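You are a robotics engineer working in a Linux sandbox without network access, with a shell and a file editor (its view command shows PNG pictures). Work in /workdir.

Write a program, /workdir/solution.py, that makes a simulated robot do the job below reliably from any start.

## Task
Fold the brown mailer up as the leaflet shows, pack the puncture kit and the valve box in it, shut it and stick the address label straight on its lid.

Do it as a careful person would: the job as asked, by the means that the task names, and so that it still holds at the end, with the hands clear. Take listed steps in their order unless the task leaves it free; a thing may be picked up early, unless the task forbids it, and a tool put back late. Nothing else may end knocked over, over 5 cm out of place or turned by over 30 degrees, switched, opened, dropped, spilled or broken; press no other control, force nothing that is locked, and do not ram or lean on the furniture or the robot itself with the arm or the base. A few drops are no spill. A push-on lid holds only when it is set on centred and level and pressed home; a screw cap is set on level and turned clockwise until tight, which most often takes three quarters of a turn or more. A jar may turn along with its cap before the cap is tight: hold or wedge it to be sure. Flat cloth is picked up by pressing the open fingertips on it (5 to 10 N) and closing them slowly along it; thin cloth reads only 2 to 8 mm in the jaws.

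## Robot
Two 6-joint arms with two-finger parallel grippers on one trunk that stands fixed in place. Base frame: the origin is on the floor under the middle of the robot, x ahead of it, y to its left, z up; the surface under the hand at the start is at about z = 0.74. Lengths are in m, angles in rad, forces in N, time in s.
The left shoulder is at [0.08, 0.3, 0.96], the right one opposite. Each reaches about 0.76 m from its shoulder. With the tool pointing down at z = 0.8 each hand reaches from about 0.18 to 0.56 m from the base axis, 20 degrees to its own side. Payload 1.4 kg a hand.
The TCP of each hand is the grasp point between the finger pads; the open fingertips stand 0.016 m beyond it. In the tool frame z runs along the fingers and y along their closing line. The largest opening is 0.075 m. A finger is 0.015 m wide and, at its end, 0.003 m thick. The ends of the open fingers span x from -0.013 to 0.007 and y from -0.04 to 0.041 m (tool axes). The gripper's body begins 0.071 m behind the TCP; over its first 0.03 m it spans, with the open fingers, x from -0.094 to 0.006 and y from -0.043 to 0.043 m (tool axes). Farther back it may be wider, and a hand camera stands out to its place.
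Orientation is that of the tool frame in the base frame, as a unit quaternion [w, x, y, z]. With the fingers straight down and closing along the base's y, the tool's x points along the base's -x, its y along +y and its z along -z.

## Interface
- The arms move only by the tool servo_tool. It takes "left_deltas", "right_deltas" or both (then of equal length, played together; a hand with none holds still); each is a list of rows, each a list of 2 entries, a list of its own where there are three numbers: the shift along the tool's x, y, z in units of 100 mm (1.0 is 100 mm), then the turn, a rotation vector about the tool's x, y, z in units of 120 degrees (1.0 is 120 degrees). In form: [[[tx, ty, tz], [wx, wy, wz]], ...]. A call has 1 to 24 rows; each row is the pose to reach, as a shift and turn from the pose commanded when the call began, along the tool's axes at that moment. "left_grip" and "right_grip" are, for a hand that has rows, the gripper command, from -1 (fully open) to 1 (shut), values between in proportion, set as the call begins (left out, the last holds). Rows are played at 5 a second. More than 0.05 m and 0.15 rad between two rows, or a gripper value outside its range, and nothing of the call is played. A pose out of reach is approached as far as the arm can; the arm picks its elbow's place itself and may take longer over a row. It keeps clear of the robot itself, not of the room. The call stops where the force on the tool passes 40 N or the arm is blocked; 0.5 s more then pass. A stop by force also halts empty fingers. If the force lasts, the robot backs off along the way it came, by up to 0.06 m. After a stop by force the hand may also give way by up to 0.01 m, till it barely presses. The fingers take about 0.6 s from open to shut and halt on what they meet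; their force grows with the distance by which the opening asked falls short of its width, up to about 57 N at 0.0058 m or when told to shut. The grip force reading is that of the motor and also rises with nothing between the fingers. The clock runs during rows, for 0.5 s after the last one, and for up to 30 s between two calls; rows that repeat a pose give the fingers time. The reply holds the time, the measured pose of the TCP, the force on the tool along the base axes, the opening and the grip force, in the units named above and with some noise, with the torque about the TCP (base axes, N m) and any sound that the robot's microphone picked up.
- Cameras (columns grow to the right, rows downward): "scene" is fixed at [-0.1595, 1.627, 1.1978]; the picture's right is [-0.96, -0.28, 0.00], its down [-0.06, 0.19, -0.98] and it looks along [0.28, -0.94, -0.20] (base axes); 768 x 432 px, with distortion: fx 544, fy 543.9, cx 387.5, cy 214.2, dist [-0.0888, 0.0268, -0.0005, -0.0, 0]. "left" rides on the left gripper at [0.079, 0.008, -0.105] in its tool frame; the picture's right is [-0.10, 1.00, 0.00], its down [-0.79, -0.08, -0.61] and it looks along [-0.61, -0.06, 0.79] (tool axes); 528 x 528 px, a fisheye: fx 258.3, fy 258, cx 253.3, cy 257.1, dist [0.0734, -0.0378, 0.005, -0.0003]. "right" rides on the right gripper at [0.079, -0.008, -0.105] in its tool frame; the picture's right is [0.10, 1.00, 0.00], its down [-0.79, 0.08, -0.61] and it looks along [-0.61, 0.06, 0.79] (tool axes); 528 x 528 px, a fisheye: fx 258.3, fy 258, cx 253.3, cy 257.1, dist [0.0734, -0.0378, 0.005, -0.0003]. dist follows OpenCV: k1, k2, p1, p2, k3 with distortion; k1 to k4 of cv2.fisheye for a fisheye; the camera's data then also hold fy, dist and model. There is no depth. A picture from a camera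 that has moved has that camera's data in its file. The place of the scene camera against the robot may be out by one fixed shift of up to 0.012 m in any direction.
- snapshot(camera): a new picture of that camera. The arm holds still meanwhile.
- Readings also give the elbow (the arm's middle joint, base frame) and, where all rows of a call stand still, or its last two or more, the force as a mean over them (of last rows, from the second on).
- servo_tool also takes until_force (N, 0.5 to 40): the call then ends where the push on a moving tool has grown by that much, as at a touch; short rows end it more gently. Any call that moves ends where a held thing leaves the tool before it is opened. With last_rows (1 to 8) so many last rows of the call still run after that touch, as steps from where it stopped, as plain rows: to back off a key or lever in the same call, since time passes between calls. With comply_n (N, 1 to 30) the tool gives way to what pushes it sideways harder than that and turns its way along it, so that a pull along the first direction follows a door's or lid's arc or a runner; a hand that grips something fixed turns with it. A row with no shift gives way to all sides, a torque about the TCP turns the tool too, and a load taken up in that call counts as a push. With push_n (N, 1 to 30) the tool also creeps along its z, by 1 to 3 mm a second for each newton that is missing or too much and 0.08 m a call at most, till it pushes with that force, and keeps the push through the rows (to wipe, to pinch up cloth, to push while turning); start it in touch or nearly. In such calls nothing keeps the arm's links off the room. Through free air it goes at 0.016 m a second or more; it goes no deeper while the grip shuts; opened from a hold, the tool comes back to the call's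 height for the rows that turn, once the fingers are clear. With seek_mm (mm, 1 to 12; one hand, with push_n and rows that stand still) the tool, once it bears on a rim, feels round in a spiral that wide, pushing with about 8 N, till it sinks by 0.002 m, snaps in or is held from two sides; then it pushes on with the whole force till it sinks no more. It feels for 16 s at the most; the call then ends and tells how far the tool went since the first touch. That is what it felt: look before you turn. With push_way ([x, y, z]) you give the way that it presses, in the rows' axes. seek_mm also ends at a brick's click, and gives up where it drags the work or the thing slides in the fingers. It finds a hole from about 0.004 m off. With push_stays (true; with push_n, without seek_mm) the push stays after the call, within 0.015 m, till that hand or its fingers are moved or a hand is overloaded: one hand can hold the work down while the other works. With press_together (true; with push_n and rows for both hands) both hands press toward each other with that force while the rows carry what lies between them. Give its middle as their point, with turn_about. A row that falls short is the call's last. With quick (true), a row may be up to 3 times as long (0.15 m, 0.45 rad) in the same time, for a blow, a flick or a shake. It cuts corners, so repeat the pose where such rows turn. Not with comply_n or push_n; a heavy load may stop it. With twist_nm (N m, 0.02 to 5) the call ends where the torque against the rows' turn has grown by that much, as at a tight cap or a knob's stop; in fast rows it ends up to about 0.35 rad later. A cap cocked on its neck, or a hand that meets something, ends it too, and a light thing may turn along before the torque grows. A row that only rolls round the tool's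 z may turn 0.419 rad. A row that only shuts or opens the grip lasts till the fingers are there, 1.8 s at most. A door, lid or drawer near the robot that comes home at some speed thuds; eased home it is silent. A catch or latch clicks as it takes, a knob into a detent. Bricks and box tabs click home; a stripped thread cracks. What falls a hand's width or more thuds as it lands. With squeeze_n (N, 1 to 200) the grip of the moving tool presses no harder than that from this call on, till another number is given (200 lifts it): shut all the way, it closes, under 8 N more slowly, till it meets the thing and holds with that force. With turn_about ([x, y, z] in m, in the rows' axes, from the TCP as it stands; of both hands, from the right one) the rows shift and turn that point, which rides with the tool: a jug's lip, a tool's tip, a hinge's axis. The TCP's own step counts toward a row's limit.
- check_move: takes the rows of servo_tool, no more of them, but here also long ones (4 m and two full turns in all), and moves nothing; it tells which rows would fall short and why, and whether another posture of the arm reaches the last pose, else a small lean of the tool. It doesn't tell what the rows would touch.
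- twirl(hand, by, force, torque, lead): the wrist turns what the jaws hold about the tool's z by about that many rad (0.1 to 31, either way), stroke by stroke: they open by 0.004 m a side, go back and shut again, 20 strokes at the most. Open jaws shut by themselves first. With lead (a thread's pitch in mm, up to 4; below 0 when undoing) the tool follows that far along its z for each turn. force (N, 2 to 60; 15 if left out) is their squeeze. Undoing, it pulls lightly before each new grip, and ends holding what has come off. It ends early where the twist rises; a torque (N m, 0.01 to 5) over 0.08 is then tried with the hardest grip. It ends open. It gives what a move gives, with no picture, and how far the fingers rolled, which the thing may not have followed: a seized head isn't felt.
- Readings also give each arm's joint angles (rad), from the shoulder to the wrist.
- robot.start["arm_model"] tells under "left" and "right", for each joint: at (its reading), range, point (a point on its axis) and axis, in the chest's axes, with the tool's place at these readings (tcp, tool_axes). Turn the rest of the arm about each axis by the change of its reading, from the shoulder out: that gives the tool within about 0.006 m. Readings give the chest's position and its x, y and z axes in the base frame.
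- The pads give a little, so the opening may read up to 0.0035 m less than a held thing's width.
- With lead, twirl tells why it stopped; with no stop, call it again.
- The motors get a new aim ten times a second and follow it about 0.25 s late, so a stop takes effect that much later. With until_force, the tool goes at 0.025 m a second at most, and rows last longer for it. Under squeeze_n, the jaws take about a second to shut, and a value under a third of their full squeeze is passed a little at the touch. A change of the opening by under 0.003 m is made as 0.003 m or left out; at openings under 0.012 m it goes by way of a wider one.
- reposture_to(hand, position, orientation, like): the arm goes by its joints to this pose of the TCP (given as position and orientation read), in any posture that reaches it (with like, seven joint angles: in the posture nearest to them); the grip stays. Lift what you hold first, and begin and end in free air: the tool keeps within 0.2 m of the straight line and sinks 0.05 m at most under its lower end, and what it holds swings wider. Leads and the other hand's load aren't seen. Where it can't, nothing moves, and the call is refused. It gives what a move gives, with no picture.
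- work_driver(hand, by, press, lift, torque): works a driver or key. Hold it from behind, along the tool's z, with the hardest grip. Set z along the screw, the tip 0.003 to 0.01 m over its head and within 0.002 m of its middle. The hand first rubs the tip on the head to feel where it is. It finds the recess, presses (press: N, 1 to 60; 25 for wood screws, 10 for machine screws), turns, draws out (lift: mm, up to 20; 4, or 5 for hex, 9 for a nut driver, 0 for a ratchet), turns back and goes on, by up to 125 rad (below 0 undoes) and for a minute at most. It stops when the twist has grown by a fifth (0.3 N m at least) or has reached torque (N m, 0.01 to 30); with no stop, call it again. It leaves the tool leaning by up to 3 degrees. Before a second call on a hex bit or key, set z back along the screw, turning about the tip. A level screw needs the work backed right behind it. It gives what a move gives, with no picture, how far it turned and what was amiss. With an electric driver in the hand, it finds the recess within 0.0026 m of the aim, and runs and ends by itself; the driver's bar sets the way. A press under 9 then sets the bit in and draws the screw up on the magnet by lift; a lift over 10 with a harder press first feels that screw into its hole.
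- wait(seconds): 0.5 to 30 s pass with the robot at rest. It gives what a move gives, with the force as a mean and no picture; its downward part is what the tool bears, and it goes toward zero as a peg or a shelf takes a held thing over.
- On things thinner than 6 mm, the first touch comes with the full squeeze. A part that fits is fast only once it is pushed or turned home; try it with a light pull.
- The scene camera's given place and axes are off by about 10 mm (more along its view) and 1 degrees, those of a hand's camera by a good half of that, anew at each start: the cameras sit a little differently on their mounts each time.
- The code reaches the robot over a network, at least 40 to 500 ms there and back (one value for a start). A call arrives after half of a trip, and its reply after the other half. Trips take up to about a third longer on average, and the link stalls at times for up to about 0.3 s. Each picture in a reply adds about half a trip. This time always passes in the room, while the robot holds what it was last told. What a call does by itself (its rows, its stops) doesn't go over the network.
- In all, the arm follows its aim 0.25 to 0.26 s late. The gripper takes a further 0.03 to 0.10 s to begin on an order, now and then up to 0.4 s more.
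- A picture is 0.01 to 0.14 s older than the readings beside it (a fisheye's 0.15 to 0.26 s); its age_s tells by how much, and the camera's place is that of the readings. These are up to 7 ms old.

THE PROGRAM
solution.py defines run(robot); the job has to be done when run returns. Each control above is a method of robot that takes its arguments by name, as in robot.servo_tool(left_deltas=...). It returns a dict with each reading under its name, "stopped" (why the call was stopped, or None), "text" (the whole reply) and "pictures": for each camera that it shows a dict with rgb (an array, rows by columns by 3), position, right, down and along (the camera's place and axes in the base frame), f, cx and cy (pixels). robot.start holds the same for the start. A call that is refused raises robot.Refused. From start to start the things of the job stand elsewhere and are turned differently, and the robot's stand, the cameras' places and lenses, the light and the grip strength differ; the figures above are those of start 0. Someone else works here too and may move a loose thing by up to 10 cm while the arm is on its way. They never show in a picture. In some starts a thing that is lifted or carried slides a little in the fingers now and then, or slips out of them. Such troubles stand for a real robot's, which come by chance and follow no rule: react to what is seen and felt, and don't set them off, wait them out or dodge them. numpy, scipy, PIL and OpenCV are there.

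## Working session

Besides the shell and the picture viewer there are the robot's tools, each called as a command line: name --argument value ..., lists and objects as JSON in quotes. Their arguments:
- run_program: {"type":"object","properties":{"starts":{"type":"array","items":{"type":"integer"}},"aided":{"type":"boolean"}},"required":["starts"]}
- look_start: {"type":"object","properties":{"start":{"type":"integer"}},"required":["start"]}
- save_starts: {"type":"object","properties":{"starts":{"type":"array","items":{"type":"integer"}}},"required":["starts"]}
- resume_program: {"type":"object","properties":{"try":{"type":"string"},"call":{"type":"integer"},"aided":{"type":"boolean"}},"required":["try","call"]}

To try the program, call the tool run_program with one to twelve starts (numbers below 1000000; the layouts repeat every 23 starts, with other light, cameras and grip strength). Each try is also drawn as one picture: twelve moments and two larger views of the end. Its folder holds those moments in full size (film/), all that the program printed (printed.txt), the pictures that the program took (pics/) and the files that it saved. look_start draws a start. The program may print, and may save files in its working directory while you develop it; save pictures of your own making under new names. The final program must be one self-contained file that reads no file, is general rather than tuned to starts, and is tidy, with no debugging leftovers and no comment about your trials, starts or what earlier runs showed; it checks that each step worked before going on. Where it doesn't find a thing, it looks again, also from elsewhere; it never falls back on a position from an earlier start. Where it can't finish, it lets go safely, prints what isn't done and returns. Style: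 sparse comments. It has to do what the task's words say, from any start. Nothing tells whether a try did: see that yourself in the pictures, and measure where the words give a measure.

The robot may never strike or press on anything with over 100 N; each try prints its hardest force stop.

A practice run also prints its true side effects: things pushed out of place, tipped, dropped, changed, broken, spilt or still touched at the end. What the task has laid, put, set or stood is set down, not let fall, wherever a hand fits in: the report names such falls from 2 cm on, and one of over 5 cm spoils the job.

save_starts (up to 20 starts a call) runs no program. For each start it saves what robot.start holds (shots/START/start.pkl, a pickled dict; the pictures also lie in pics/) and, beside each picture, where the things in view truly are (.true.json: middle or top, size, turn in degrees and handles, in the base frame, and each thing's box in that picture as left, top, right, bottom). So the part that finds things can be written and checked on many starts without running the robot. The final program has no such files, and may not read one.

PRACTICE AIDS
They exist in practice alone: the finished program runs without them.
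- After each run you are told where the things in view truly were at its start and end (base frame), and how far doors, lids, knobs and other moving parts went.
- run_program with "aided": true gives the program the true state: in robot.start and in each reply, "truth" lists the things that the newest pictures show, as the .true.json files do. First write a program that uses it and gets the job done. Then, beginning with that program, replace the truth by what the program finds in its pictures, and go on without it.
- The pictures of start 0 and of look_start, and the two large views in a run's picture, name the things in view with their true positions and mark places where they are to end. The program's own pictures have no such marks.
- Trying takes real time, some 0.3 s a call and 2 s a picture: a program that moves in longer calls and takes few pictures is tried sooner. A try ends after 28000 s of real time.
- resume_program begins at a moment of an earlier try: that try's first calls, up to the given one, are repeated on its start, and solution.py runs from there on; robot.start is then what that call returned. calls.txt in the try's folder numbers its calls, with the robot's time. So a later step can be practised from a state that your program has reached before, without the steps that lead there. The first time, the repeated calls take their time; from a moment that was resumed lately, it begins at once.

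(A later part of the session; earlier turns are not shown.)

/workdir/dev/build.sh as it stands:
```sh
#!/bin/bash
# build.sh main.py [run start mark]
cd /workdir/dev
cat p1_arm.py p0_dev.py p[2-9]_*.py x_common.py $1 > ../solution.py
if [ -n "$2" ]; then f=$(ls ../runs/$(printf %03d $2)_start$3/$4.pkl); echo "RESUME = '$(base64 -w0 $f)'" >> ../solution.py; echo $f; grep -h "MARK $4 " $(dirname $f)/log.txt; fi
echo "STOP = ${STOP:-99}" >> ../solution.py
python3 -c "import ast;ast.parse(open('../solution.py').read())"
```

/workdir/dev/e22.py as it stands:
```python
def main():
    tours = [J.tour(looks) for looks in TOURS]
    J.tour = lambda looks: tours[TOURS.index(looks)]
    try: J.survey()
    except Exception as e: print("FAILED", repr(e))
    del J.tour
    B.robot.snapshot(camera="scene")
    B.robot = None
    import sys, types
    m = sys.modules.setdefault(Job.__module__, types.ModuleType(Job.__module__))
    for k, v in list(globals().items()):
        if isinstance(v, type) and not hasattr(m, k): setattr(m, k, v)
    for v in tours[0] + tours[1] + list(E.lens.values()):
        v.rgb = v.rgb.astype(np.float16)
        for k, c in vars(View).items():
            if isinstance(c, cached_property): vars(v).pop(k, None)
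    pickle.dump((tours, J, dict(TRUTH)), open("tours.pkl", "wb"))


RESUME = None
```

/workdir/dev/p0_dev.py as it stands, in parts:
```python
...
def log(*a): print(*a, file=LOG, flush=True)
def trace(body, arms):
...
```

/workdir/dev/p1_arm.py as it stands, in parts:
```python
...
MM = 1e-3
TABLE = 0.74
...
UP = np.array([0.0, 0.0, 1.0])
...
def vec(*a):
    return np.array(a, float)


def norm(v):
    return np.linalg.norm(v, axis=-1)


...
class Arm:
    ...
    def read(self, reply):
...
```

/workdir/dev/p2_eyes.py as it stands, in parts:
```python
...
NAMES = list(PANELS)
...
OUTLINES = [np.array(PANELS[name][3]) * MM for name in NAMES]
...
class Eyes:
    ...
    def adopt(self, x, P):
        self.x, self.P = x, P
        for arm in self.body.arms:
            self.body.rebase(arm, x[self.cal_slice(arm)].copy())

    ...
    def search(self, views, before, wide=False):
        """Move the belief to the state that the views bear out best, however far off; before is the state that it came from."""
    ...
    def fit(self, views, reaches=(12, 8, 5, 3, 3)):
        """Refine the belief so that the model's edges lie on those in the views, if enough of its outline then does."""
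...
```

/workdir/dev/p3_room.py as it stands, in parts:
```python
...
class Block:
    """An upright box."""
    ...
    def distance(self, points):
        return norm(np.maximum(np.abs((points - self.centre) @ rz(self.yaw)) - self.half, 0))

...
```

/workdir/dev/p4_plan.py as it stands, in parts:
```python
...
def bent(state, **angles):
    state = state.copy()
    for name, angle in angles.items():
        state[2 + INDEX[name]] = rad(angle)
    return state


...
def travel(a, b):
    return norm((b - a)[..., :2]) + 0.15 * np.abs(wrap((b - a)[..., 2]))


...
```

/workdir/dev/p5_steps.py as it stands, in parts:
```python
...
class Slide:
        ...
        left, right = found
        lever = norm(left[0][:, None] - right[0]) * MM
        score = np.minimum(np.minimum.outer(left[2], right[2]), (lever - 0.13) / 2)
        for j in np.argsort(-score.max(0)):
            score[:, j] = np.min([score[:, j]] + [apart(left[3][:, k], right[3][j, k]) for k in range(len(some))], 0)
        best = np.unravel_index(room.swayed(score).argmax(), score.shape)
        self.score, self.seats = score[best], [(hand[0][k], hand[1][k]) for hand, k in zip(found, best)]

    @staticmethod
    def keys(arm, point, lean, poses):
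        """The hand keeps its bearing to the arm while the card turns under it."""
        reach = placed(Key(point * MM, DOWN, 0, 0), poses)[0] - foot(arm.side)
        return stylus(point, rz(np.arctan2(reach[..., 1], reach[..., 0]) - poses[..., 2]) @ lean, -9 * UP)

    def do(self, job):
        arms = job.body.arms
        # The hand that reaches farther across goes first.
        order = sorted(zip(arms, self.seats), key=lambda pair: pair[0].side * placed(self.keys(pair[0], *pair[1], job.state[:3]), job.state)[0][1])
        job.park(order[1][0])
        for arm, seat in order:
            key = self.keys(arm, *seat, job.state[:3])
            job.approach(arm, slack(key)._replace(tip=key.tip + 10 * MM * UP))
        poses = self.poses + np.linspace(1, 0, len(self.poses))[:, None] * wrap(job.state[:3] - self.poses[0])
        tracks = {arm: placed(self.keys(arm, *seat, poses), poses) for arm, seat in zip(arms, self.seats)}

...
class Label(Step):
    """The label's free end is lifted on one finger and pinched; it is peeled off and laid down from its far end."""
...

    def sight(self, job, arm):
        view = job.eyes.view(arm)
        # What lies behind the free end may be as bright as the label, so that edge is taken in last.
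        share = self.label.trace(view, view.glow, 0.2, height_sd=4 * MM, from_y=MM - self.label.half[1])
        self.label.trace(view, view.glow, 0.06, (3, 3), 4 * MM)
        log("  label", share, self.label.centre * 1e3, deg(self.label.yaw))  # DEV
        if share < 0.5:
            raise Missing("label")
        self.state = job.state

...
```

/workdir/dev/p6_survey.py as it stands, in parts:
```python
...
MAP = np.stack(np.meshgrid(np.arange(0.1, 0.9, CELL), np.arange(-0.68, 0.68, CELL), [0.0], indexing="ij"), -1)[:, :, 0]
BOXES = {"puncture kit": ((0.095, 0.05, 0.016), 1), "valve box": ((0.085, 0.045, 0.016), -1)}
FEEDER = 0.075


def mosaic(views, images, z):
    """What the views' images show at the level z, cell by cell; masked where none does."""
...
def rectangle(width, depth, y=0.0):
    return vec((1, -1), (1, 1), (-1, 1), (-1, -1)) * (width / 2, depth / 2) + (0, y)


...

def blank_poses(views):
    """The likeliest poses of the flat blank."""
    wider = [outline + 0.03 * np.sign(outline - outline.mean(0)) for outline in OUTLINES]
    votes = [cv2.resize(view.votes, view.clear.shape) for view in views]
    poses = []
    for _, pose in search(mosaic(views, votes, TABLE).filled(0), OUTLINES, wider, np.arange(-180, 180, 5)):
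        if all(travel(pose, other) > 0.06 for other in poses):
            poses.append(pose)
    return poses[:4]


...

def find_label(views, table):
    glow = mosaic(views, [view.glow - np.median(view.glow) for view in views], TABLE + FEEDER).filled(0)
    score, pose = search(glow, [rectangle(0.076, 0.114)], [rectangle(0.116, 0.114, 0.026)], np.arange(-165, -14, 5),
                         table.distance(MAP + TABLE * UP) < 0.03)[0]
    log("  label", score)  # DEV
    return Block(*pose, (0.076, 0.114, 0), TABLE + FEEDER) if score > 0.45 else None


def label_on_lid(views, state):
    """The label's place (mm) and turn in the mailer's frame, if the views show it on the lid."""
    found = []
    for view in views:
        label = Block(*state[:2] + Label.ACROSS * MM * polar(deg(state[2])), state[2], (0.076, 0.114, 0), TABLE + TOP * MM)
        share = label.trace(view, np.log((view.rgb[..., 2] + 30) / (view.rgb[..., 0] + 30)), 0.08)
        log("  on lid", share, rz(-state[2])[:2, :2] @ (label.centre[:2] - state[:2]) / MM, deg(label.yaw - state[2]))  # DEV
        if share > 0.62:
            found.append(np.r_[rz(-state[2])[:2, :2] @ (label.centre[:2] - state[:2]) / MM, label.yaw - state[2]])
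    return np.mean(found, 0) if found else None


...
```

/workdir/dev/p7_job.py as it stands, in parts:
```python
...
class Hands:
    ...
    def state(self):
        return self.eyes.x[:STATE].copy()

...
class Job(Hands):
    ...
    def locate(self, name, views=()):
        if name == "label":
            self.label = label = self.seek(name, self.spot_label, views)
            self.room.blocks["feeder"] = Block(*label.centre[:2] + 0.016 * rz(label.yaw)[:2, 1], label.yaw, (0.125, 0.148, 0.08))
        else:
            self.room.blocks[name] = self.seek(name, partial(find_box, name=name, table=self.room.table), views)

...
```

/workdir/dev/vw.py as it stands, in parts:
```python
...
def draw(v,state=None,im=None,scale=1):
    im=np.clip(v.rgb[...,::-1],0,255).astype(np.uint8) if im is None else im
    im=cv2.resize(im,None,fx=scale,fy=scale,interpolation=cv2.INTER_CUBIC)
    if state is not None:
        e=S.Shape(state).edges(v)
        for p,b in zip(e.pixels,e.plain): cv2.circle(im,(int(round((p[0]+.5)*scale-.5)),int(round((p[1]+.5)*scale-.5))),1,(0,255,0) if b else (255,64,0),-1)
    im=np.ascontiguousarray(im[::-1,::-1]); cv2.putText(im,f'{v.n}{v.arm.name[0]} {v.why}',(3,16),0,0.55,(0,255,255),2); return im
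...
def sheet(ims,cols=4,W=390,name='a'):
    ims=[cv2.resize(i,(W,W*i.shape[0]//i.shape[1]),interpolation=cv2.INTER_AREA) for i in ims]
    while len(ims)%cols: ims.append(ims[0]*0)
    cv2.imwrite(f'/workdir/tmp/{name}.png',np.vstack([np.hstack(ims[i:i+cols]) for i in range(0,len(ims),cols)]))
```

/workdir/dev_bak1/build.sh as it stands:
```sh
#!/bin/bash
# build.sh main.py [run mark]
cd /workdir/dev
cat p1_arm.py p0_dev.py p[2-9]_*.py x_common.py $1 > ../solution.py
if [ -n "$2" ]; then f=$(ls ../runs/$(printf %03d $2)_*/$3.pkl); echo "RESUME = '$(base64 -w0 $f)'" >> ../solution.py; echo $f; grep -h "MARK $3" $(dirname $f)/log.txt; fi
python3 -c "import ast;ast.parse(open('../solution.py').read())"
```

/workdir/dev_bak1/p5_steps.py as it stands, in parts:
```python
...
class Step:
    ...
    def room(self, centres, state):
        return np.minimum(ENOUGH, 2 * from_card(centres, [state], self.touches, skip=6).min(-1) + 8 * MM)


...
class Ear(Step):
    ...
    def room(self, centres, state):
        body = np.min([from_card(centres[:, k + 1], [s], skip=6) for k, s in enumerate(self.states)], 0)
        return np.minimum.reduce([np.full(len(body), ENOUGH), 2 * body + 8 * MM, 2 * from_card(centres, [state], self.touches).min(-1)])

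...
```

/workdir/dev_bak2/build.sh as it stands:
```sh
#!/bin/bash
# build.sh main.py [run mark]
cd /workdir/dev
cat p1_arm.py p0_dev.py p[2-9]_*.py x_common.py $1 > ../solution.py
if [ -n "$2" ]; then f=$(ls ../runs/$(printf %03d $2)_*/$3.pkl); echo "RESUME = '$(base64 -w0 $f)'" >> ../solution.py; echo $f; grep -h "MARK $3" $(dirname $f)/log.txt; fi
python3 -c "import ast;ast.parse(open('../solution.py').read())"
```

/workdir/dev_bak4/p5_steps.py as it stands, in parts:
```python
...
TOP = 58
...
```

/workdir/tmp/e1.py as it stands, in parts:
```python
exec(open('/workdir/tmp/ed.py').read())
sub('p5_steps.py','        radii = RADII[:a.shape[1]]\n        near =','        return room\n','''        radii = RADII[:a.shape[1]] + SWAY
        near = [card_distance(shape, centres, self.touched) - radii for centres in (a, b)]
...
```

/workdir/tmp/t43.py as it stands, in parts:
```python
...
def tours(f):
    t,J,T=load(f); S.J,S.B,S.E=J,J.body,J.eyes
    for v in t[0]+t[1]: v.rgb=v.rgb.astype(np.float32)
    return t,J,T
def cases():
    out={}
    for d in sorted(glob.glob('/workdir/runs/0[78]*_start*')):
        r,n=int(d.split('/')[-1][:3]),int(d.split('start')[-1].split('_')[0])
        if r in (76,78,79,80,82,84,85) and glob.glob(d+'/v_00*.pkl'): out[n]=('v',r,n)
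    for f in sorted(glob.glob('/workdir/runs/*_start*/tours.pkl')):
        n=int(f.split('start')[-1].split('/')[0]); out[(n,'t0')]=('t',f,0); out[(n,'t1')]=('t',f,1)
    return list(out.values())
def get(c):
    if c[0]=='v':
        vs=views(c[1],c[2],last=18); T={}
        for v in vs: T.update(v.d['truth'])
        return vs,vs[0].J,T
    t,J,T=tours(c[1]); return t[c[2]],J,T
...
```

```bash
cd /workdir/tmp; cat > t45.py <<'EOF'
exec(open('/workdir/tmp/t43.py').read().split('def one')[0])
from copy import copy
def one(c):
    vs,J,T=get(c); t=T['address label']; true=np.array(t['centre'][:2]); table=J.room.table
    cands=[]
    for i,v in enumerate(vs):
        m=S.mosaic([v],[v.glow-np.median(v.glow)],S.TABLE+S.FEEDER)
        allowed=(table.distance(S.MAP+S.TABLE*S.UP)<0.03)&~m.mask
        poses=[]
        for score,pose in S.search(m.filled(0),[S.rectangle(0.076,0.114)],[S.rectangle(0.116,0.114,0.026)],np.arange(-165,-14,10),allowed&(S.norm(S.MAP[...,:2]-v.p[:2])<0.4)):
            if all(np.linalg.norm(pose[:2]-o[:2])>0.05 for o in poses) and len(poses)<3 and score>0.25:
                poses.append(pose); cands.append((v,pose))
    out=[]
    for least in (0.2,0.13,0.08):
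        hits=[]
        for v,pose in cands:
            b=S.Block(*pose,(0.076,0.114,0),S.TABLE+S.FEEDER)
            sh=b.trace(v,v.glow,least,(10,6,4,3),from_y=S.MM-b.half[1])
            if sh>0.5:
                o=max(copy(b).trace(w,w.glow,least,(16,10,6,4,3),from_y=S.MM-b.half[1],height_sd=4*S.MM) for w in vs if w is not v)
                hits.append(((sh+o)/2,b))
        hits.sort(key=lambda h:-h[0])
        good=[h for h in hits if np.linalg.norm(h[1].centre[:2]-true)<0.05]; bad=[h for h in hits if h not in good]
        out+=[good[0][0] if good else 0,bad[0][0] if bad else 0,np.linalg.norm(good[0][1].centre[:2]-true)*1e3 if good else 0,abs(np.degrees(good[0][1].yaw)-t['yaw']) if good else 0]
    return out
if __name__=='__main__':
    from multiprocessing import Pool
    with Pool(os.cpu_count()) as p: R=np.array(p.map(one,cases()))
    for k in range(3):
        r=R[:,4*k:4*k+4]
        print('true lowest',np.sort(r[:,0])[:6],'false highest',np.sort(r[:,1])[-6:],'margin',np.sort(r[:,0]-r[:,1])[:4],'err',np.sort(r[:,2])[-3:],np.sort(r[:,3])[-3:])
    print(R[-6:])
EOF
time OMP_NUM_THREADS=1 python3 t45.py
```

```text
true lowest [0.611 0.83  0.853 0.865 0.889 0.907] false highest [0.66  0.674 0.678 0.758 0.78  0.993] margin [0.    0.044 0.182 0.213] err [40.006 43.541 46.497] [6.374 6.651 6.707]
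true lowest [0.68  0.853 0.865 0.885 0.889 0.934] false highest [0.678 0.695 0.758 0.793 0.819 0.993] margin [0.007 0.083 0.181 0.206] err [36.176 40.006 46.497] [ 6.374  6.707 92.849]
true lowest [0.74  0.847 0.865 0.889 0.934 0.94 ] false highest [0.713 0.713 0.739 0.758 0.8   1.   ] margin [0.    0.102 0.2   0.218] err [36.187 40.006 46.497] [ 6.374  6.707 92.719]
[[ 1.     0.62   1.902  1.419  1.     0.6    1.902  1.419  1.     0.6    1.902  1.419]
 [ 1.     0.613 13.28   0.943  1.     0.613 13.28   0.943  1.     0.613 17.637  2.15 ]
 [ 1.     0.58   5.818  0.77   1.     0.627  5.818  0.77   1.     0.627  5.818  0.77 ]
 [ 1.     0.63  13.146  0.652  1.     0.63  13.146  0.652  1.     0.63  13.146  0.652]
 [ 1.     0.613  1.685  1.421  1.     0.607  1.685  1.421  1.     0.607  1.685  1.421]
 [ 0.993  0.527 11.551  0.145  1.     0.644 11.521  0.24   1.     0.675 11.521  0.24 ]]
real	1m1.847s
user	1m52.301s
sys	0m2.352s
```

```bash
cd /workdir/tmp; cat > t46.py <<'EOF'
exec(open('/workdir/tmp/t43.py').read().split('def one')[0])
vs,J,T=get(('v',84,48))
sheet([draw(v) for v in vs],4,390)
EOF
python3 t46.py
```

```text
(no output)
```

View /workdir/tmp/a.png

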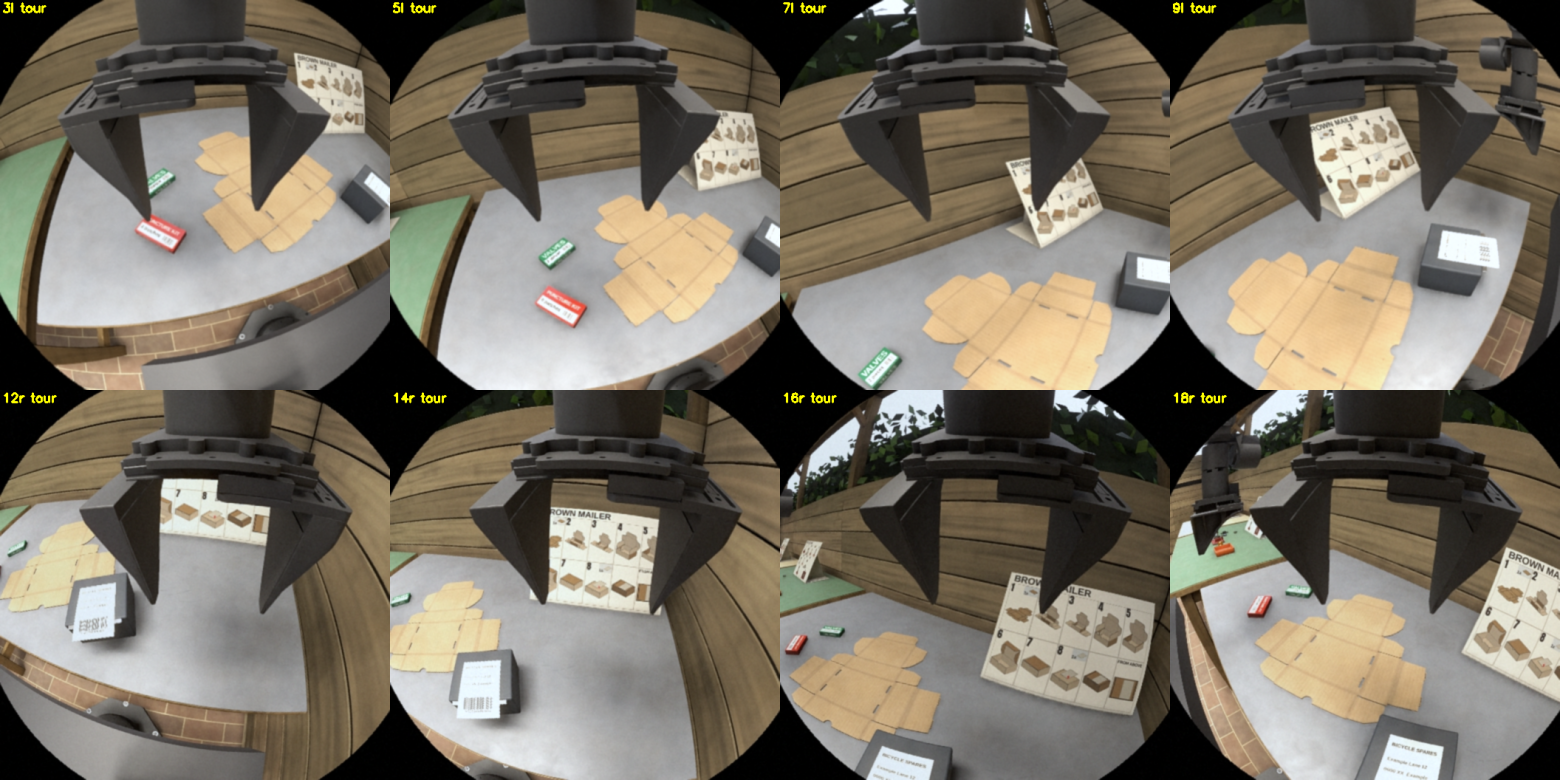

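```bash
cd /workdir/dev; python3 - <<'EOF'
s=open('p6_survey.py').read()
a=s.index('def find_label'); b=s.index('def label_on_lid')
new='''def find_label(views, table):
    """The label on its dark feeder: of the bright patches under each view, the one whose outline two views bear out best."""
    best = 0.8, None
    for view in views:
        glow = mosaic([view], [view.glow - np.median(view.glow)], TABLE + FEEDER)
        near = ~glow.mask & (table.distance(MAP + TABLE * UP) < 0.03) & (norm(MAP[..., :2] - view.p[:2]) < 0.4)
        hits = search(glow.filled(0), [rectangle(*LABEL[:2])], [rectangle(0.116, 0.114, 0.026)], np.arange(-165, -14, 5), near)
        for pose in distinct(hits, 3):
            label = Block(*pose, LABEL, TABLE + FEEDER)
            share = Label.match(label, view)
            if share > 0.6:
                merit = (share + max([Label.match(copy(label), other) for other in views if other is not view], default=0)) / 2
                log("  label", share, merit, label.pose)  # DEV
                if merit > best[0]:
                    best = merit, label
    return best[1]


'''
s=s[:a]+new+s[b:]
s=s.replace('''def blank_poses(views):''','''def distinct(hits, count):
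    poses = []
    for _, pose in hits:
        if all(travel(pose, other) > 0.06 for other in poses):
            poses.append(pose)
    return poses[:count]


def blank_poses(views):''')
s=s.replace('''    poses = []
    for _, pose in search(mosaic(views, votes, TABLE).filled(0), OUTLINES, wider, np.arange(-180, 180, 5)):
        if all(travel(pose, other) > 0.06 for other in poses):
            poses.append(pose)
    return poses[:4]
''','''    return distinct(search(mosaic(views, votes, TABLE).filled(0), OUTLINES, wider, np.arange(-180, 180, 5)), 4)
''')
s=s.replace('state[2], (0.076, 0.114, 0), TABLE + TOP * MM)','state[2], LABEL, TABLE + TOP * MM)')
s=s.replace('FEEDER = 0.075\n','LABEL, FEEDER = (0.076, 0.114, 0), 0.075\n')
open('p6_survey.py','w').write(s)
s=open('p5_steps.py').read()
old=s[s.index('    def sight(self, job, arm):\n        view = job.eyes.view(arm)\n        # What lies'):s.index('        self.label.trace(view, view.glow, 0.06')]
new='''    @staticmethod
    def match(label, view):
        """Fit the label to the view by its part on the feeder: what lies behind the free end may be as bright as it is."""
        return label.trace(view, view.glow, 0.2, height_sd=4 * MM, from_y=MM - label.half[1])

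    def sight(self, job, arm):
        view = job.eyes.view(arm)
        share = self.match(self.label, view)
'''
s=s.replace(old,new)
open('p5_steps.py','w').write(s)
EOF
grep -n "def travel" -A4 p*.py; ./build.sh e22.py
cd /workdir/tmp; cat > t47.py <<'EOF'
exec(open('/workdir/tmp/t43.py').read().split('def one')[0])
def one(c):
    vs,J,T=get(c); t=T['address label']; true=np.array(t['centre'][:2]); L=[]
    S.log=lambda *a:L.append(a)
    t0=time.process_time(); b=S.find_label(vs,J.room.table); dt=time.process_time()-t0
    g=[l[2] for l in L if np.linalg.norm(l[3][:2]-true)<0.07]; f=[l[2] for l in L if np.linalg.norm(l[3][:2]-true)>=0.07]
    return [max(g,default=0),max(f,default=0),np.linalg.norm(b.centre[:2]-true)*1e3 if b else -1,abs(np.degrees(b.yaw)-t['yaw']) if b else -1,(b.centre[2]-0.815)*1e3 if b else 0,dt]
if __name__=='__main__':
    from multiprocessing import Pool
    C=cases()
    if len(sys.argv)>1: C=[c for c in C if c[0]=='t']
    with Pool(os.cpu_count()) as p: r=np.array(p.map(one,C))
    print('true lowest',np.sort(r[:,0])[:6],'false highest',np.sort(r[:,1])[-6:],'margin',np.sort(r[:,0]-r[:,1])[:4],'\nerr',np.sort(r[:,2])[-5:],np.sort(r[:,3])[-3:],'z',r[:,4].min(),r[:,4].max(),r[:,5].max())
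    for c,x in zip(C,r):
        if c[0]=='t' or x[2]<0: print(str(c[1])[-20:],c[2],x)
EOF
time OMP_NUM_THREADS=1 python3 t47.py
```

```text
p4_plan.py:165:def travel(a, b):
p4_plan.py-166-    return norm((b - a)[..., :2]) + 0.15 * np.abs(wrap((b - a)[..., 2]))
p4_plan.py-167-
p4_plan.py-168-
p4_plan.py-169-def lack_of_room(steps, room, pose, enough=np.inf):
true lowest [0.802 0.836 0.913 0.94  0.94  0.94 ] false highest [0.627 0.627 0.627 0.653 0.673 0.678] margin [0.222 0.278 0.3   0.313] 
err [36.292 37.69  38.498 42.695 45.096] [6.491 6.755 6.859] z -11.2936955784817 8.0573777207813 1.9461922750000014
91_start20/tours.pkl 0 [1.    0.62  4.123 1.447 4.743 1.8  ]
91_start20/tours.pkl 1 [ 1.     0.    13.328  1.011  3.705  1.52 ]
91_start21/tours.pkl 0 [ 1.     0.    12.362  0.827  5.171  1.567]
91_start21/tours.pkl 1 [ 1.     0.587  8.329  1.246 -0.457  1.524]
91_start43/tours.pkl 0 [1.    0.6   4.535 1.546 5.039 1.713]
91_start43/tours.pkl 1 [ 0.987  0.587 12.397  0.695  6.54   1.314]
real	0m56.163s
user	1m41.193s
sys	0m2.083s
```

```bash
cd /workdir/dev; python3 - <<'EOF'
s=open('p6_survey.py').read()
a=s.index('            share = Label.match(label, view)'); b=s.index('def label_on_lid')
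new='''            if Label.match(label, view) > 0.6:
                fits = [copy(label) for _ in views]
                merit, *pose = np.mean(sorted((Label.match(fit, other), *fit.pose) for fit, other in zip(fits, views))[-2:], 0)
                log("  label", 0, merit, vec(*pose))  # DEV
                if merit > best[0]:
                    best = merit, Block(*pose, LABEL, TABLE + FEEDER)
    return best[1]


'''
s=s[:a]+new+s[b:]
s=s.replace("best = 0.8, None","best = 0.75, None")
open('p6_survey.py','w').write(s)
EOF
./build.sh e22.py; cd ../tmp; OMP_NUM_THREADS=1 python3 t47.py
cat > t48.py <<'EOF'
exec(open('/workdir/tmp/t43.py').read().split('def one')[0])
for n in (21,20):
    t,J,T=tours(f'/workdir/runs/091_start{n}/tours.pkl')
    J.locate('label',t[0]); print(J.label.pose, J.state[:3])
    for k in S.BOXES: J.room.blocks.pop(k)
    st=S.bent(J.state,**{k:90 for k in S.NAMES[1:] if k not in('rock',)})
    J.eyes.x[:S.STATE]=st; J.eyes.adopt(J.eyes.x,J.eyes.P)
    step=S.Label(st,J.label); p=step.best(J.room,st); print(n,p.score,p.arm and p.arm.name,p.way)
    for pose in ((0.4,0,-1.57),(0.4,0.05,-1.3),(0.42,0,-1.9)):
        p=step.best(J.room,np.r_[pose,st[3:]]); print('   ',pose,p.score,p.arm and p.arm.name)
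EOF
python3 t48.py
```

```text
true lowest [0.873 0.9   0.936 0.94  0.94  0.94 ] false highest [0.627 0.627 0.627 0.673 0.678 0.7  ] margin [0.285 0.3   0.3   0.313] 
err [35.237 38.949 42.635 43.644 52.598] [6.726 7.13  7.451] z 0.0 0.0 2.277809355999999
91_start20/tours.pkl 0 [1.    0.613 9.091 1.573 0.    2.112]
91_start20/tours.pkl 1 [ 1.     0.    13.304  0.255  0.     1.762]
91_start21/tours.pkl 0 [ 1.     0.    13.307  0.742  0.     1.854]
91_start21/tours.pkl 1 [1.    0.567 6.768 0.892 0.    1.736]
91_start43/tours.pkl 0 [1.    0.607 9.766 1.677 0.    2.045]
91_start43/tours.pkl 1 [ 0.987  0.587 24.759  0.301  0.     1.521]
[ 0.572 -0.262 -1.025] [ 0.443 -0.001 -1.396]
21 0.018954347175720067 right (<S.Side object at 0x7f9cf9ea1450>, 30, 45)
    (0.4, 0, -1.57) -0.0037720696481416934 right
    (0.4, 0.05, -1.3) 0.013731358164179377 right
    (0.42, 0, -1.9) -0.02859371861185803 right
[ 0.411 -0.224 -1.843] [0.553 0.115 2.609]
20 -0.2847640288021434 left (<S.Side object at 0x7f9cfa4a2270>, 30, 35)
    (0.4, 0, -1.57) 0.024668988406746868 right
    (0.4, 0.05, -1.3) 0.024930127018922194 right
    (0.42, 0, -1.9) 0.02372382526813739 right
```

```bash
cd /workdir/tmp; cat > t48.py <<'EOF'
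exec(open('/workdir/tmp/t43.py').read().split('def one')[0])
from copy import copy
for n in (21,20,43):
    t,J,T=tours(f'/workdir/runs/091_start{n}/tours.pkl'); true=np.array(T['address label']['centre'])
    b=S.find_label(t[0],J.room.table); print(n,true, 'old',(J.label.centre-true)*1e3)
    for v in t[0]:
        c=copy(b); sh=S.Label.match(c,v)
        d=copy(b); d.trace(v,v.glow,0.2,from_y=S.MM-b.half[1],height_sd=0.5*S.MM)
        if sh>0.6: print('  ',v.arm.name,'%.2f'%sh,v.p-true,(c.centre-true)*1e3,(d.centre-true)*1e3)
EOF
python3 t48.py
```

```text
21 [ 0.585 -0.26   0.815] old [ 279. -268.    0.]
   left 1.00 [-0.395  0.598  0.286] [-7.211  1.161  1.122] [-5.547 -0.991  0.021]
   left 0.99 [-0.367  0.588  0.323] [-8.179  1.616  1.935] [-5.808 -1.615  0.035]
   left 1.00 [-0.295  0.503  0.289] [-9.112  1.929  2.775] [-6.014 -2.426  0.05 ]
   left 0.79 [-0.322  0.374  0.281] [-7.859  0.104  2.165] [-5.224 -2.308  0.037]
   right 1.00 [-0.403 -0.086  0.279] [-12.038  -2.904   5.182] [-4.051 -0.678  0.139]
   right 1.00 [-0.371 -0.075  0.313] [-11.949  -2.176   5.298] [-5.213 -0.288  0.129]
   right 1.00 [-0.296  0.006  0.279] [-11.373  -3.064   4.804] [-5.836 -2.558  0.172]
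   right 1.00 [-0.322  0.133  0.275] [-10.152  -1.387   2.781] [-6.646 -2.343  0.094]
20 [ 0.414 -0.233  0.815] old [ 2. -3.  0.]
   left 1.00 [-0.117  0.476  0.283] [-0.139  4.816  4.016] [ 2.343 -1.828  0.082]
   left 1.00 [-0.147  0.349  0.275] [-1.358  4.186  4.926] [ 2.286 -1.938  0.112]
   right 0.78 [-0.223 -0.115  0.273] [ 0.685 -3.692  1.702] [ 2.342 -3.309  0.031]
   right 0.97 [-0.188 -0.101  0.309] [-1.172 -3.345  3.712] [ 1.631 -2.497  0.136]
   right 0.84 [-0.111 -0.018  0.278] [ 0.643 -2.183  1.004] [ 1.248 -2.082  0.046]
   right 0.71 [-0.139  0.11   0.269] [ 1.164 -1.418  0.111] [ 1.247 -1.455  0.002]
43 [ 0.414 -0.233  0.815] old [ 446. -227.    0.]
   left 1.00 [-0.114  0.474  0.28 ] [-1.911  4.586  4.189] [ 0.627 -2.398  0.085]
   left 1.00 [-0.145  0.344  0.271] [-3.009  3.79   5.235] [ 0.854 -2.747  0.117]
   right 0.88 [-0.19  -0.104  0.304] [-2.813 -2.556  4.47 ] [ 0.626 -1.581  0.124]
   right 0.84 [-0.113 -0.022  0.274] [-1.833 -2.068  2.464] [-0.318 -1.825  0.095]
   right 0.70 [-0.138  0.109  0.267] [-0.189 -1.031  0.115] [-0.102 -1.067  0.002]
```

```bash
cd /workdir/dev; python3 - <<'EOF'
s=open('p6_survey.py').read()
s=s.replace("Label.match(label, view) > 0.6","Label.match(label, view, MM) > 0.6").replace("Label.match(fit, other)","Label.match(fit, other, MM)")
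open('p6_survey.py','w').write(s)
s=open('p5_steps.py').read()
s=s.replace("def match(label, view):","def match(label, view, height_sd):").replace("0.2, height_sd=4 * MM, from_y=MM - label.half[1])","0.2, height_sd=height_sd, from_y=MM - label.half[1])").replace("self.match(self.label, view)","self.match(self.label, view, 4 * MM)")
open('p5_steps.py','w').write(s)
EOF
./build.sh e22.py; cd ../tmp; OMP_NUM_THREADS=1 python3 t47.py
```

```text
true lowest [0.805 0.822 0.827 0.847 0.881 0.883] false highest [0.627 0.627 0.627 0.646 0.666 0.678] margin [0.255 0.256 0.274 0.278] 
err [36.627 38.017 39.057 44.304 48.252] [6.284 7.036 7.112] z 0.0 0.0 2.2248362139999998
91_start20/tours.pkl 0 [1.    0.613 2.049 1.446 0.    2.072]
91_start20/tours.pkl 1 [ 1.     0.    16.543  0.287  0.     1.722]
91_start21/tours.pkl 0 [1.    0.    5.993 0.519 0.    1.833]
91_start21/tours.pkl 1 [ 1.     0.567 11.463  0.944  0.     1.789]
91_start43/tours.pkl 0 [1.    0.6   1.56  1.51  0.    1.908]
91_start43/tours.pkl 1 [ 0.987  0.587 24.006  0.128  0.     1.392]
```

```bash
cd /workdir/dev; python3 -c "
print([(n,n%23) for n in (1009,1010,1032,1033,1014,1015,1004,1005,1018,1021,1016,1012)])"; df -h /workdir | tail -1; cp -r /workdir/dev /workdir/dev_bak18
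```

```text
[(1009, 20), (1010, 21), (1032, 20), (1033, 21), (1014, 2), (1015, 3), (1004, 15), (1005, 16), (1018, 6), (1021, 9), (1016, 4), (1012, 0)]
/dev/vda        252G  9.2G   72G  12% /
```

run_program --starts '[1009,1010,1032,1033,1014,1015,1004,1005,1018,1021]' --aided true

```text
start 1009: the program ran to its end; ended at 57 s after 37 calls; force stops 0; side effects: none; picture: runs/092_start1009/film.png
truly, at the start (base frame, m): brown mailer middle [0.548, 0.118, 0.741], turned 150.0 degrees; puncture kit middle [0.422, 0.439, 0.748], turned -80.0 degrees; brown mailer inside top [0.546, 0.115, 0.743], turned 150.0 degrees; valve box middle [0.656, 0.286, 0.748], turned 169.0 degrees; address label middle [0.414, -0.233, 0.815], turned -104.0 degrees; brown mailer right lid wing middle [0.379, 0.01, 0.741], turned to 0.0 degrees (shut 90.0, open 0.0); brown mailer tuck flap middle [0.418, -0.107, 0.741], turned to -0.0 degrees (shut 90.0, open 0.0); brown mailer lid middle [0.46, -0.035, 0.741], turned to -0.0 degrees (shut 90.0, open 0.0); brown mailer right back ear middle [0.411, 0.096, 0.741], turned to 0.0 degrees (shut 90.0, open 0.0); brown mailer right inner wall middle [0.399, 0.204, 0.741], turned to 0.0 degrees (shut 90.0, open 0.0); label feeder middle [0.439, -0.24, 0.777], turned -104.0 degrees; brown mailer right wall top middle [0.425, 0.189, 0.741], turned to 0.0 degrees (shut 90.0, open 0.0); brown mailer back wall middle [0.503, 0.041, 0.741], turned to -0.0 degrees (shut 90.0, open 0.0); brown mailer right outer wall middle [0.452, 0.174, 0.741], turned to 0.0 degrees (shut 90.0, open 0.0); brown mailer right front ear middle [0.499, 0.248, 0.741], turned to -0.0 degrees (shut 90.0, open 0.0); brown mailer left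 lid wing middle [0.539, -0.082, 0.741], turned to 0.0 degrees (shut 90.0, open 0.0)
truly, at the end (base frame, m): brown mailer middle [0.548, 0.118, 0.741], turned 150.0 degrees; puncture kit middle [0.422, 0.439, 0.748], turned -80.0 degrees; brown mailer inside top [0.546, 0.115, 0.743], turned 150.0 degrees; valve box middle [0.656, 0.286, 0.748], turned 169.0 degrees; address label middle [0.414, -0.233, 0.815], turned -104.0 degrees; brown mailer tuck flap middle [0.418, -0.107, 0.741], turned to -0.0 degrees (shut 90.0, open 0.0); label feeder middle [0.439, -0.24, 0.777], turned -104.0 degrees; brown mailer right lid wing middle [0.379, 0.01, 0.741], turned to 0.0 degrees (shut 90.0, open 0.0); brown mailer lid middle [0.46, -0.035, 0.741], turned to -0.0 degrees (shut 90.0, open 0.0); brown mailer right inner wall middle [0.399, 0.204, 0.741], turned to 0.0 degrees (shut 90.0, open 0.0); brown mailer right wall top middle [0.425, 0.189, 0.741], turned to 0.0 degrees (shut 90.0, open 0.0); brown mailer left lid wing middle [0.539, -0.082, 0.741], turned to 0.0 degrees (shut 90.0, open 0.0); brown mailer right back ear middle [0.411, 0.096, 0.741], turned to 0.0 degrees (shut 90.0, open 0.0); brown mailer right front ear middle [0.499, 0.248, 0.741], turned to -0.0 degrees (shut 90.0, open 0.0); brown mailer right outer wall middle [0.452, 0.174, 0.741], turned to 0.0 degrees (shut 90.0, open 0.0); brown mailer back wall middle [0.503, 0.041, 0.741], turned to -0.0 degrees (shut 90.0, open 0.0)
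truly, parts that move: brown mailer right lid wing turns from 90 (shut) to 0 (open) degrees: 0 at the start, 0 to 0 on the way, 0 at the end; brown mailer tuck flap turns from 90 (shut) to 0 (open) degrees: -0 at the start, -0 to -0 on the way, -0 at the end; brown mailer lid turns from 90 (shut) to 0 (open) degrees: -0 at the start, -0 to -0 on the way, -0 at the end; brown mailer right back ear turns from 90 (shut) to 0 (open) degrees: 0 at the start, 0 to 0 on the way, 0 at the end; brown mailer right inner wall turns from 90 (shut) to 0 (open) degrees: 0 at the start, 0 to 0 on the way, 0 at the end; brown mailer right wall top turns from 90 (shut) to 0 (open) degrees: 0 at the start, 0 to 0 on the way, 0 at the end; brown mailer back wall turns from 90 (shut) to 0 (open) degrees: -0 at the start, -0 to -0 on the way, -0 at the end; brown mailer right outer wall turns from 90 (shut) to 0 (open) degrees: 0 at the start, 0 to 0 on the way, 0 at the end

start 1010: the program ran to its end; ended at 58 s after 37 calls; force stops 0; side effects: none; picture: runs/092_start1010/film.png
truly, at the start (base frame, m): brown mailer middle [0.447, 0.001, 0.741], turned -80.0 degrees; puncture kit middle [0.411, 0.361, 0.748], turned -64.0 degrees; brown mailer inside top [0.451, 0.002, 0.743], turned -80.0 degrees; valve box middle [0.555, 0.275, 0.748], turned 130.0 degrees; address label middle [0.585, -0.26, 0.815], turned -58.0 degrees; brown mailer right front ear middle [0.38, -0.12, 0.741], turned to -0.0 degrees (shut 90.0, open 0.0); brown mailer front wall middle [0.36, -0.015, 0.741], turned to 0.0 degrees (shut 90.0, open 0.0); brown mailer left front ear middle [0.341, 0.091, 0.741], turned to -0.0 degrees (shut 90.0, open 0.0); brown mailer right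 outer wall middle [0.467, -0.108, 0.741], turned to 0.0 degrees (shut 90.0, open 0.0); brown mailer right wall top middle [0.473, -0.138, 0.741], turned to 0.0 degrees (shut 90.0, open 0.0); brown mailer right inner wall middle [0.478, -0.168, 0.741], turned to 0.0 degrees (shut 90.0, open 0.0); brown mailer left outer wall middle [0.427, 0.11, 0.741], turned to 0.0 degrees (shut 90.0, open 0.0); brown mailer left wall top middle [0.421, 0.141, 0.741], turned to 0.0 degrees (shut 90.0, open 0.0); brown mailer right back ear middle [0.553, -0.088, 0.741], turned to 0.0 degrees (shut 90.0, open 0.0); brown mailer back wall middle [0.535, 0.017, 0.741], turned to -0.0 degrees (shut 90.0, open 0.0); brown mailer left inner wall middle [0.416, 0.17, 0.741], turned to 0.0 degrees (shut 90.0, open 0.0)
truly, at the end (base frame, m): brown mailer middle [0.447, 0.001, 0.741], turned -80.0 degrees; puncture kit middle [0.411, 0.361, 0.748], turned -64.0 degrees; brown mailer inside top [0.451, 0.002, 0.743], turned -80.0 degrees; valve box middle [0.555, 0.275, 0.748], turned 130.0 degrees; address label middle [0.585, -0.26, 0.815], turned -58.0 degrees; brown mailer right front ear middle [0.38, -0.12, 0.741], turned to -0.0 degrees (shut 90.0, open 0.0); brown mailer front wall middle [0.36, -0.015, 0.741], turned to 0.0 degrees (shut 90.0, open 0.0); brown mailer right outer wall middle [0.467, -0.108, 0.741], turned to 0.0 degrees (shut 90.0, open 0.0); brown mailer right wall top middle [0.473, -0.138, 0.741], turned to 0.0 degrees (shut 90.0, open 0.0); brown mailer right inner wall middle [0.478, -0.168, 0.741], turned to 0.0 degrees (shut 90.0, open 0.0); brown mailer left front ear middle [0.341, 0.091, 0.741], turned to -0.0 degrees (shut 90.0, open 0.0); brown mailer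 left inner wall middle [0.416, 0.17, 0.741], turned to 0.0 degrees (shut 90.0, open 0.0); brown mailer right back ear middle [0.553, -0.088, 0.741], turned to 0.0 degrees (shut 90.0, open 0.0); brown mailer left wall top middle [0.421, 0.141, 0.741], turned to 0.0 degrees (shut 90.0, open 0.0); brown mailer left outer wall middle [0.427, 0.11, 0.741], turned to 0.0 degrees (shut 90.0, open 0.0); brown mailer back wall middle [0.535, 0.017, 0.741], turned to -0.0 degrees (shut 90.0, open 0.0)
truly, parts that move: brown mailer right front ear turns from 90 (shut) to 0 (open) degrees: -0 at the start, -0 to -0 on the way, -0 at the end; brown mailer front wall turns from 90 (shut) to 0 (open) degrees: 0 at the start, 0 to 0 on the way, 0 at the end; brown mailer left front ear turns from 90 (shut) to 0 (open) degrees: -0 at the start, -0 to -0 on the way, -0 at the end; brown mailer right outer wall turns from 90 (shut) to 0 (open) degrees: 0 at the start, 0 to 0 on the way, 0 at the end; brown mailer right wall top turns from 90 (shut) to 0 (open) degrees: 0 at the start, 0 to 0 on the way, 0 at the end; brown mailer right inner wall turns from 90 (shut) to 0 (open) degrees: 0 at the start, 0 to 0 on the way, 0 at the end; brown mailer left outer wall turns from 90 (shut) to 0 (open) degrees: 0 at the start, 0 to 0 on the way, 0 at the end; brown mailer left wall top turns from 90 (shut) to 0 (open) degrees: 0 at the start, 0 to 0 on the way, 0 at the end

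start 1032: the program ran to its end; ended at 55 s after 37 calls; force stops 0; side effects: none; picture: runs/092_start1032/film.png
truly, at the start (base frame, m): brown mailer middle [0.548, 0.118, 0.741], turned 150.0 degrees; puncture kit middle [0.422, 0.439, 0.748], turned -80.0 degrees; brown mailer inside top [0.546, 0.115, 0.743], turned 150.0 degrees; valve box middle [0.656, 0.286, 0.748], turned 169.0 degrees; address label middle [0.414, -0.233, 0.815], turned -104.0 degrees; brown mailer right inner wall middle [0.399, 0.204, 0.741], turned to 0.0 degrees (shut 90.0, open 0.0); brown mailer right wall top middle [0.425, 0.189, 0.741], turned to 0.0 degrees (shut 90.0, open 0.0); brown mailer right lid wing middle [0.379, 0.01, 0.741], turned to 0.0 degrees (shut 90.0, open 0.0); brown mailer right outer wall middle [0.452, 0.174, 0.741], turned to 0.0 degrees (shut 90.0, open 0.0); brown mailer right back ear middle [0.411, 0.096, 0.741], turned to 0.0 degrees (shut 90.0, open 0.0); brown mailer tuck flap middle [0.418, -0.107, 0.741], turned to -0.0 degrees (shut 90.0, open 0.0); brown mailer right front ear middle [0.499, 0.248, 0.741], turned to -0.0 degrees (shut 90.0, open 0.0); brown mailer lid middle [0.46, -0.035, 0.741], turned to -0.0 degrees (shut 90.0, open 0.0); label feeder middle [0.439, -0.24, 0.777], turned -104.0 degrees; brown mailer back wall middle [0.503, 0.041, 0.741], turned to -0.0 degrees (shut 90.0, open 0.0); brown mailer front wall middle [0.592, 0.195, 0.741], turned to 0.0 degrees (shut 90.0, open 0.0)
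truly, at the end (base frame, m): brown mailer middle [0.548, 0.118, 0.741], turned 150.0 degrees; puncture kit middle [0.422, 0.439, 0.748], turned -80.0 degrees; brown mailer inside top [0.546, 0.115, 0.743], turned 150.0 degrees; valve box middle [0.656, 0.286, 0.748], turned 169.0 degrees; address label middle [0.414, -0.233, 0.815], turned -104.0 degrees; brown mailer tuck flap middle [0.418, -0.107, 0.741], turned to -0.0 degrees (shut 90.0, open 0.0); label feeder middle [0.439, -0.24, 0.777], turned -104.0 degrees; brown mailer right lid wing middle [0.379, 0.01, 0.741], turned to 0.0 degrees (shut 90.0, open 0.0); brown mailer lid middle [0.46, -0.035, 0.741], turned to -0.0 degrees (shut 90.0, open 0.0); brown mailer right inner wall middle [0.399, 0.204, 0.741], turned to 0.0 degrees (shut 90.0, open 0.0); brown mailer right wall top middle [0.425, 0.189, 0.741], turned to 0.0 degrees (shut 90.0, open 0.0); brown mailer left lid wing middle [0.539, -0.082, 0.741], turned to 0.0 degrees (shut 90.0, open 0.0); brown mailer right back ear middle [0.411, 0.096, 0.741], turned to 0.0 degrees (shut 90.0, open 0.0); brown mailer right front ear middle [0.499, 0.248, 0.741], turned to -0.0 degrees (shut 90.0, open 0.0); brown mailer right outer wall middle [0.452, 0.174, 0.741], turned to 0.0 degrees (shut 90.0, open 0.0); brown mailer back wall middle [0.503, 0.041, 0.741], turned to -0.0 degrees (shut 90.0, open 0.0)
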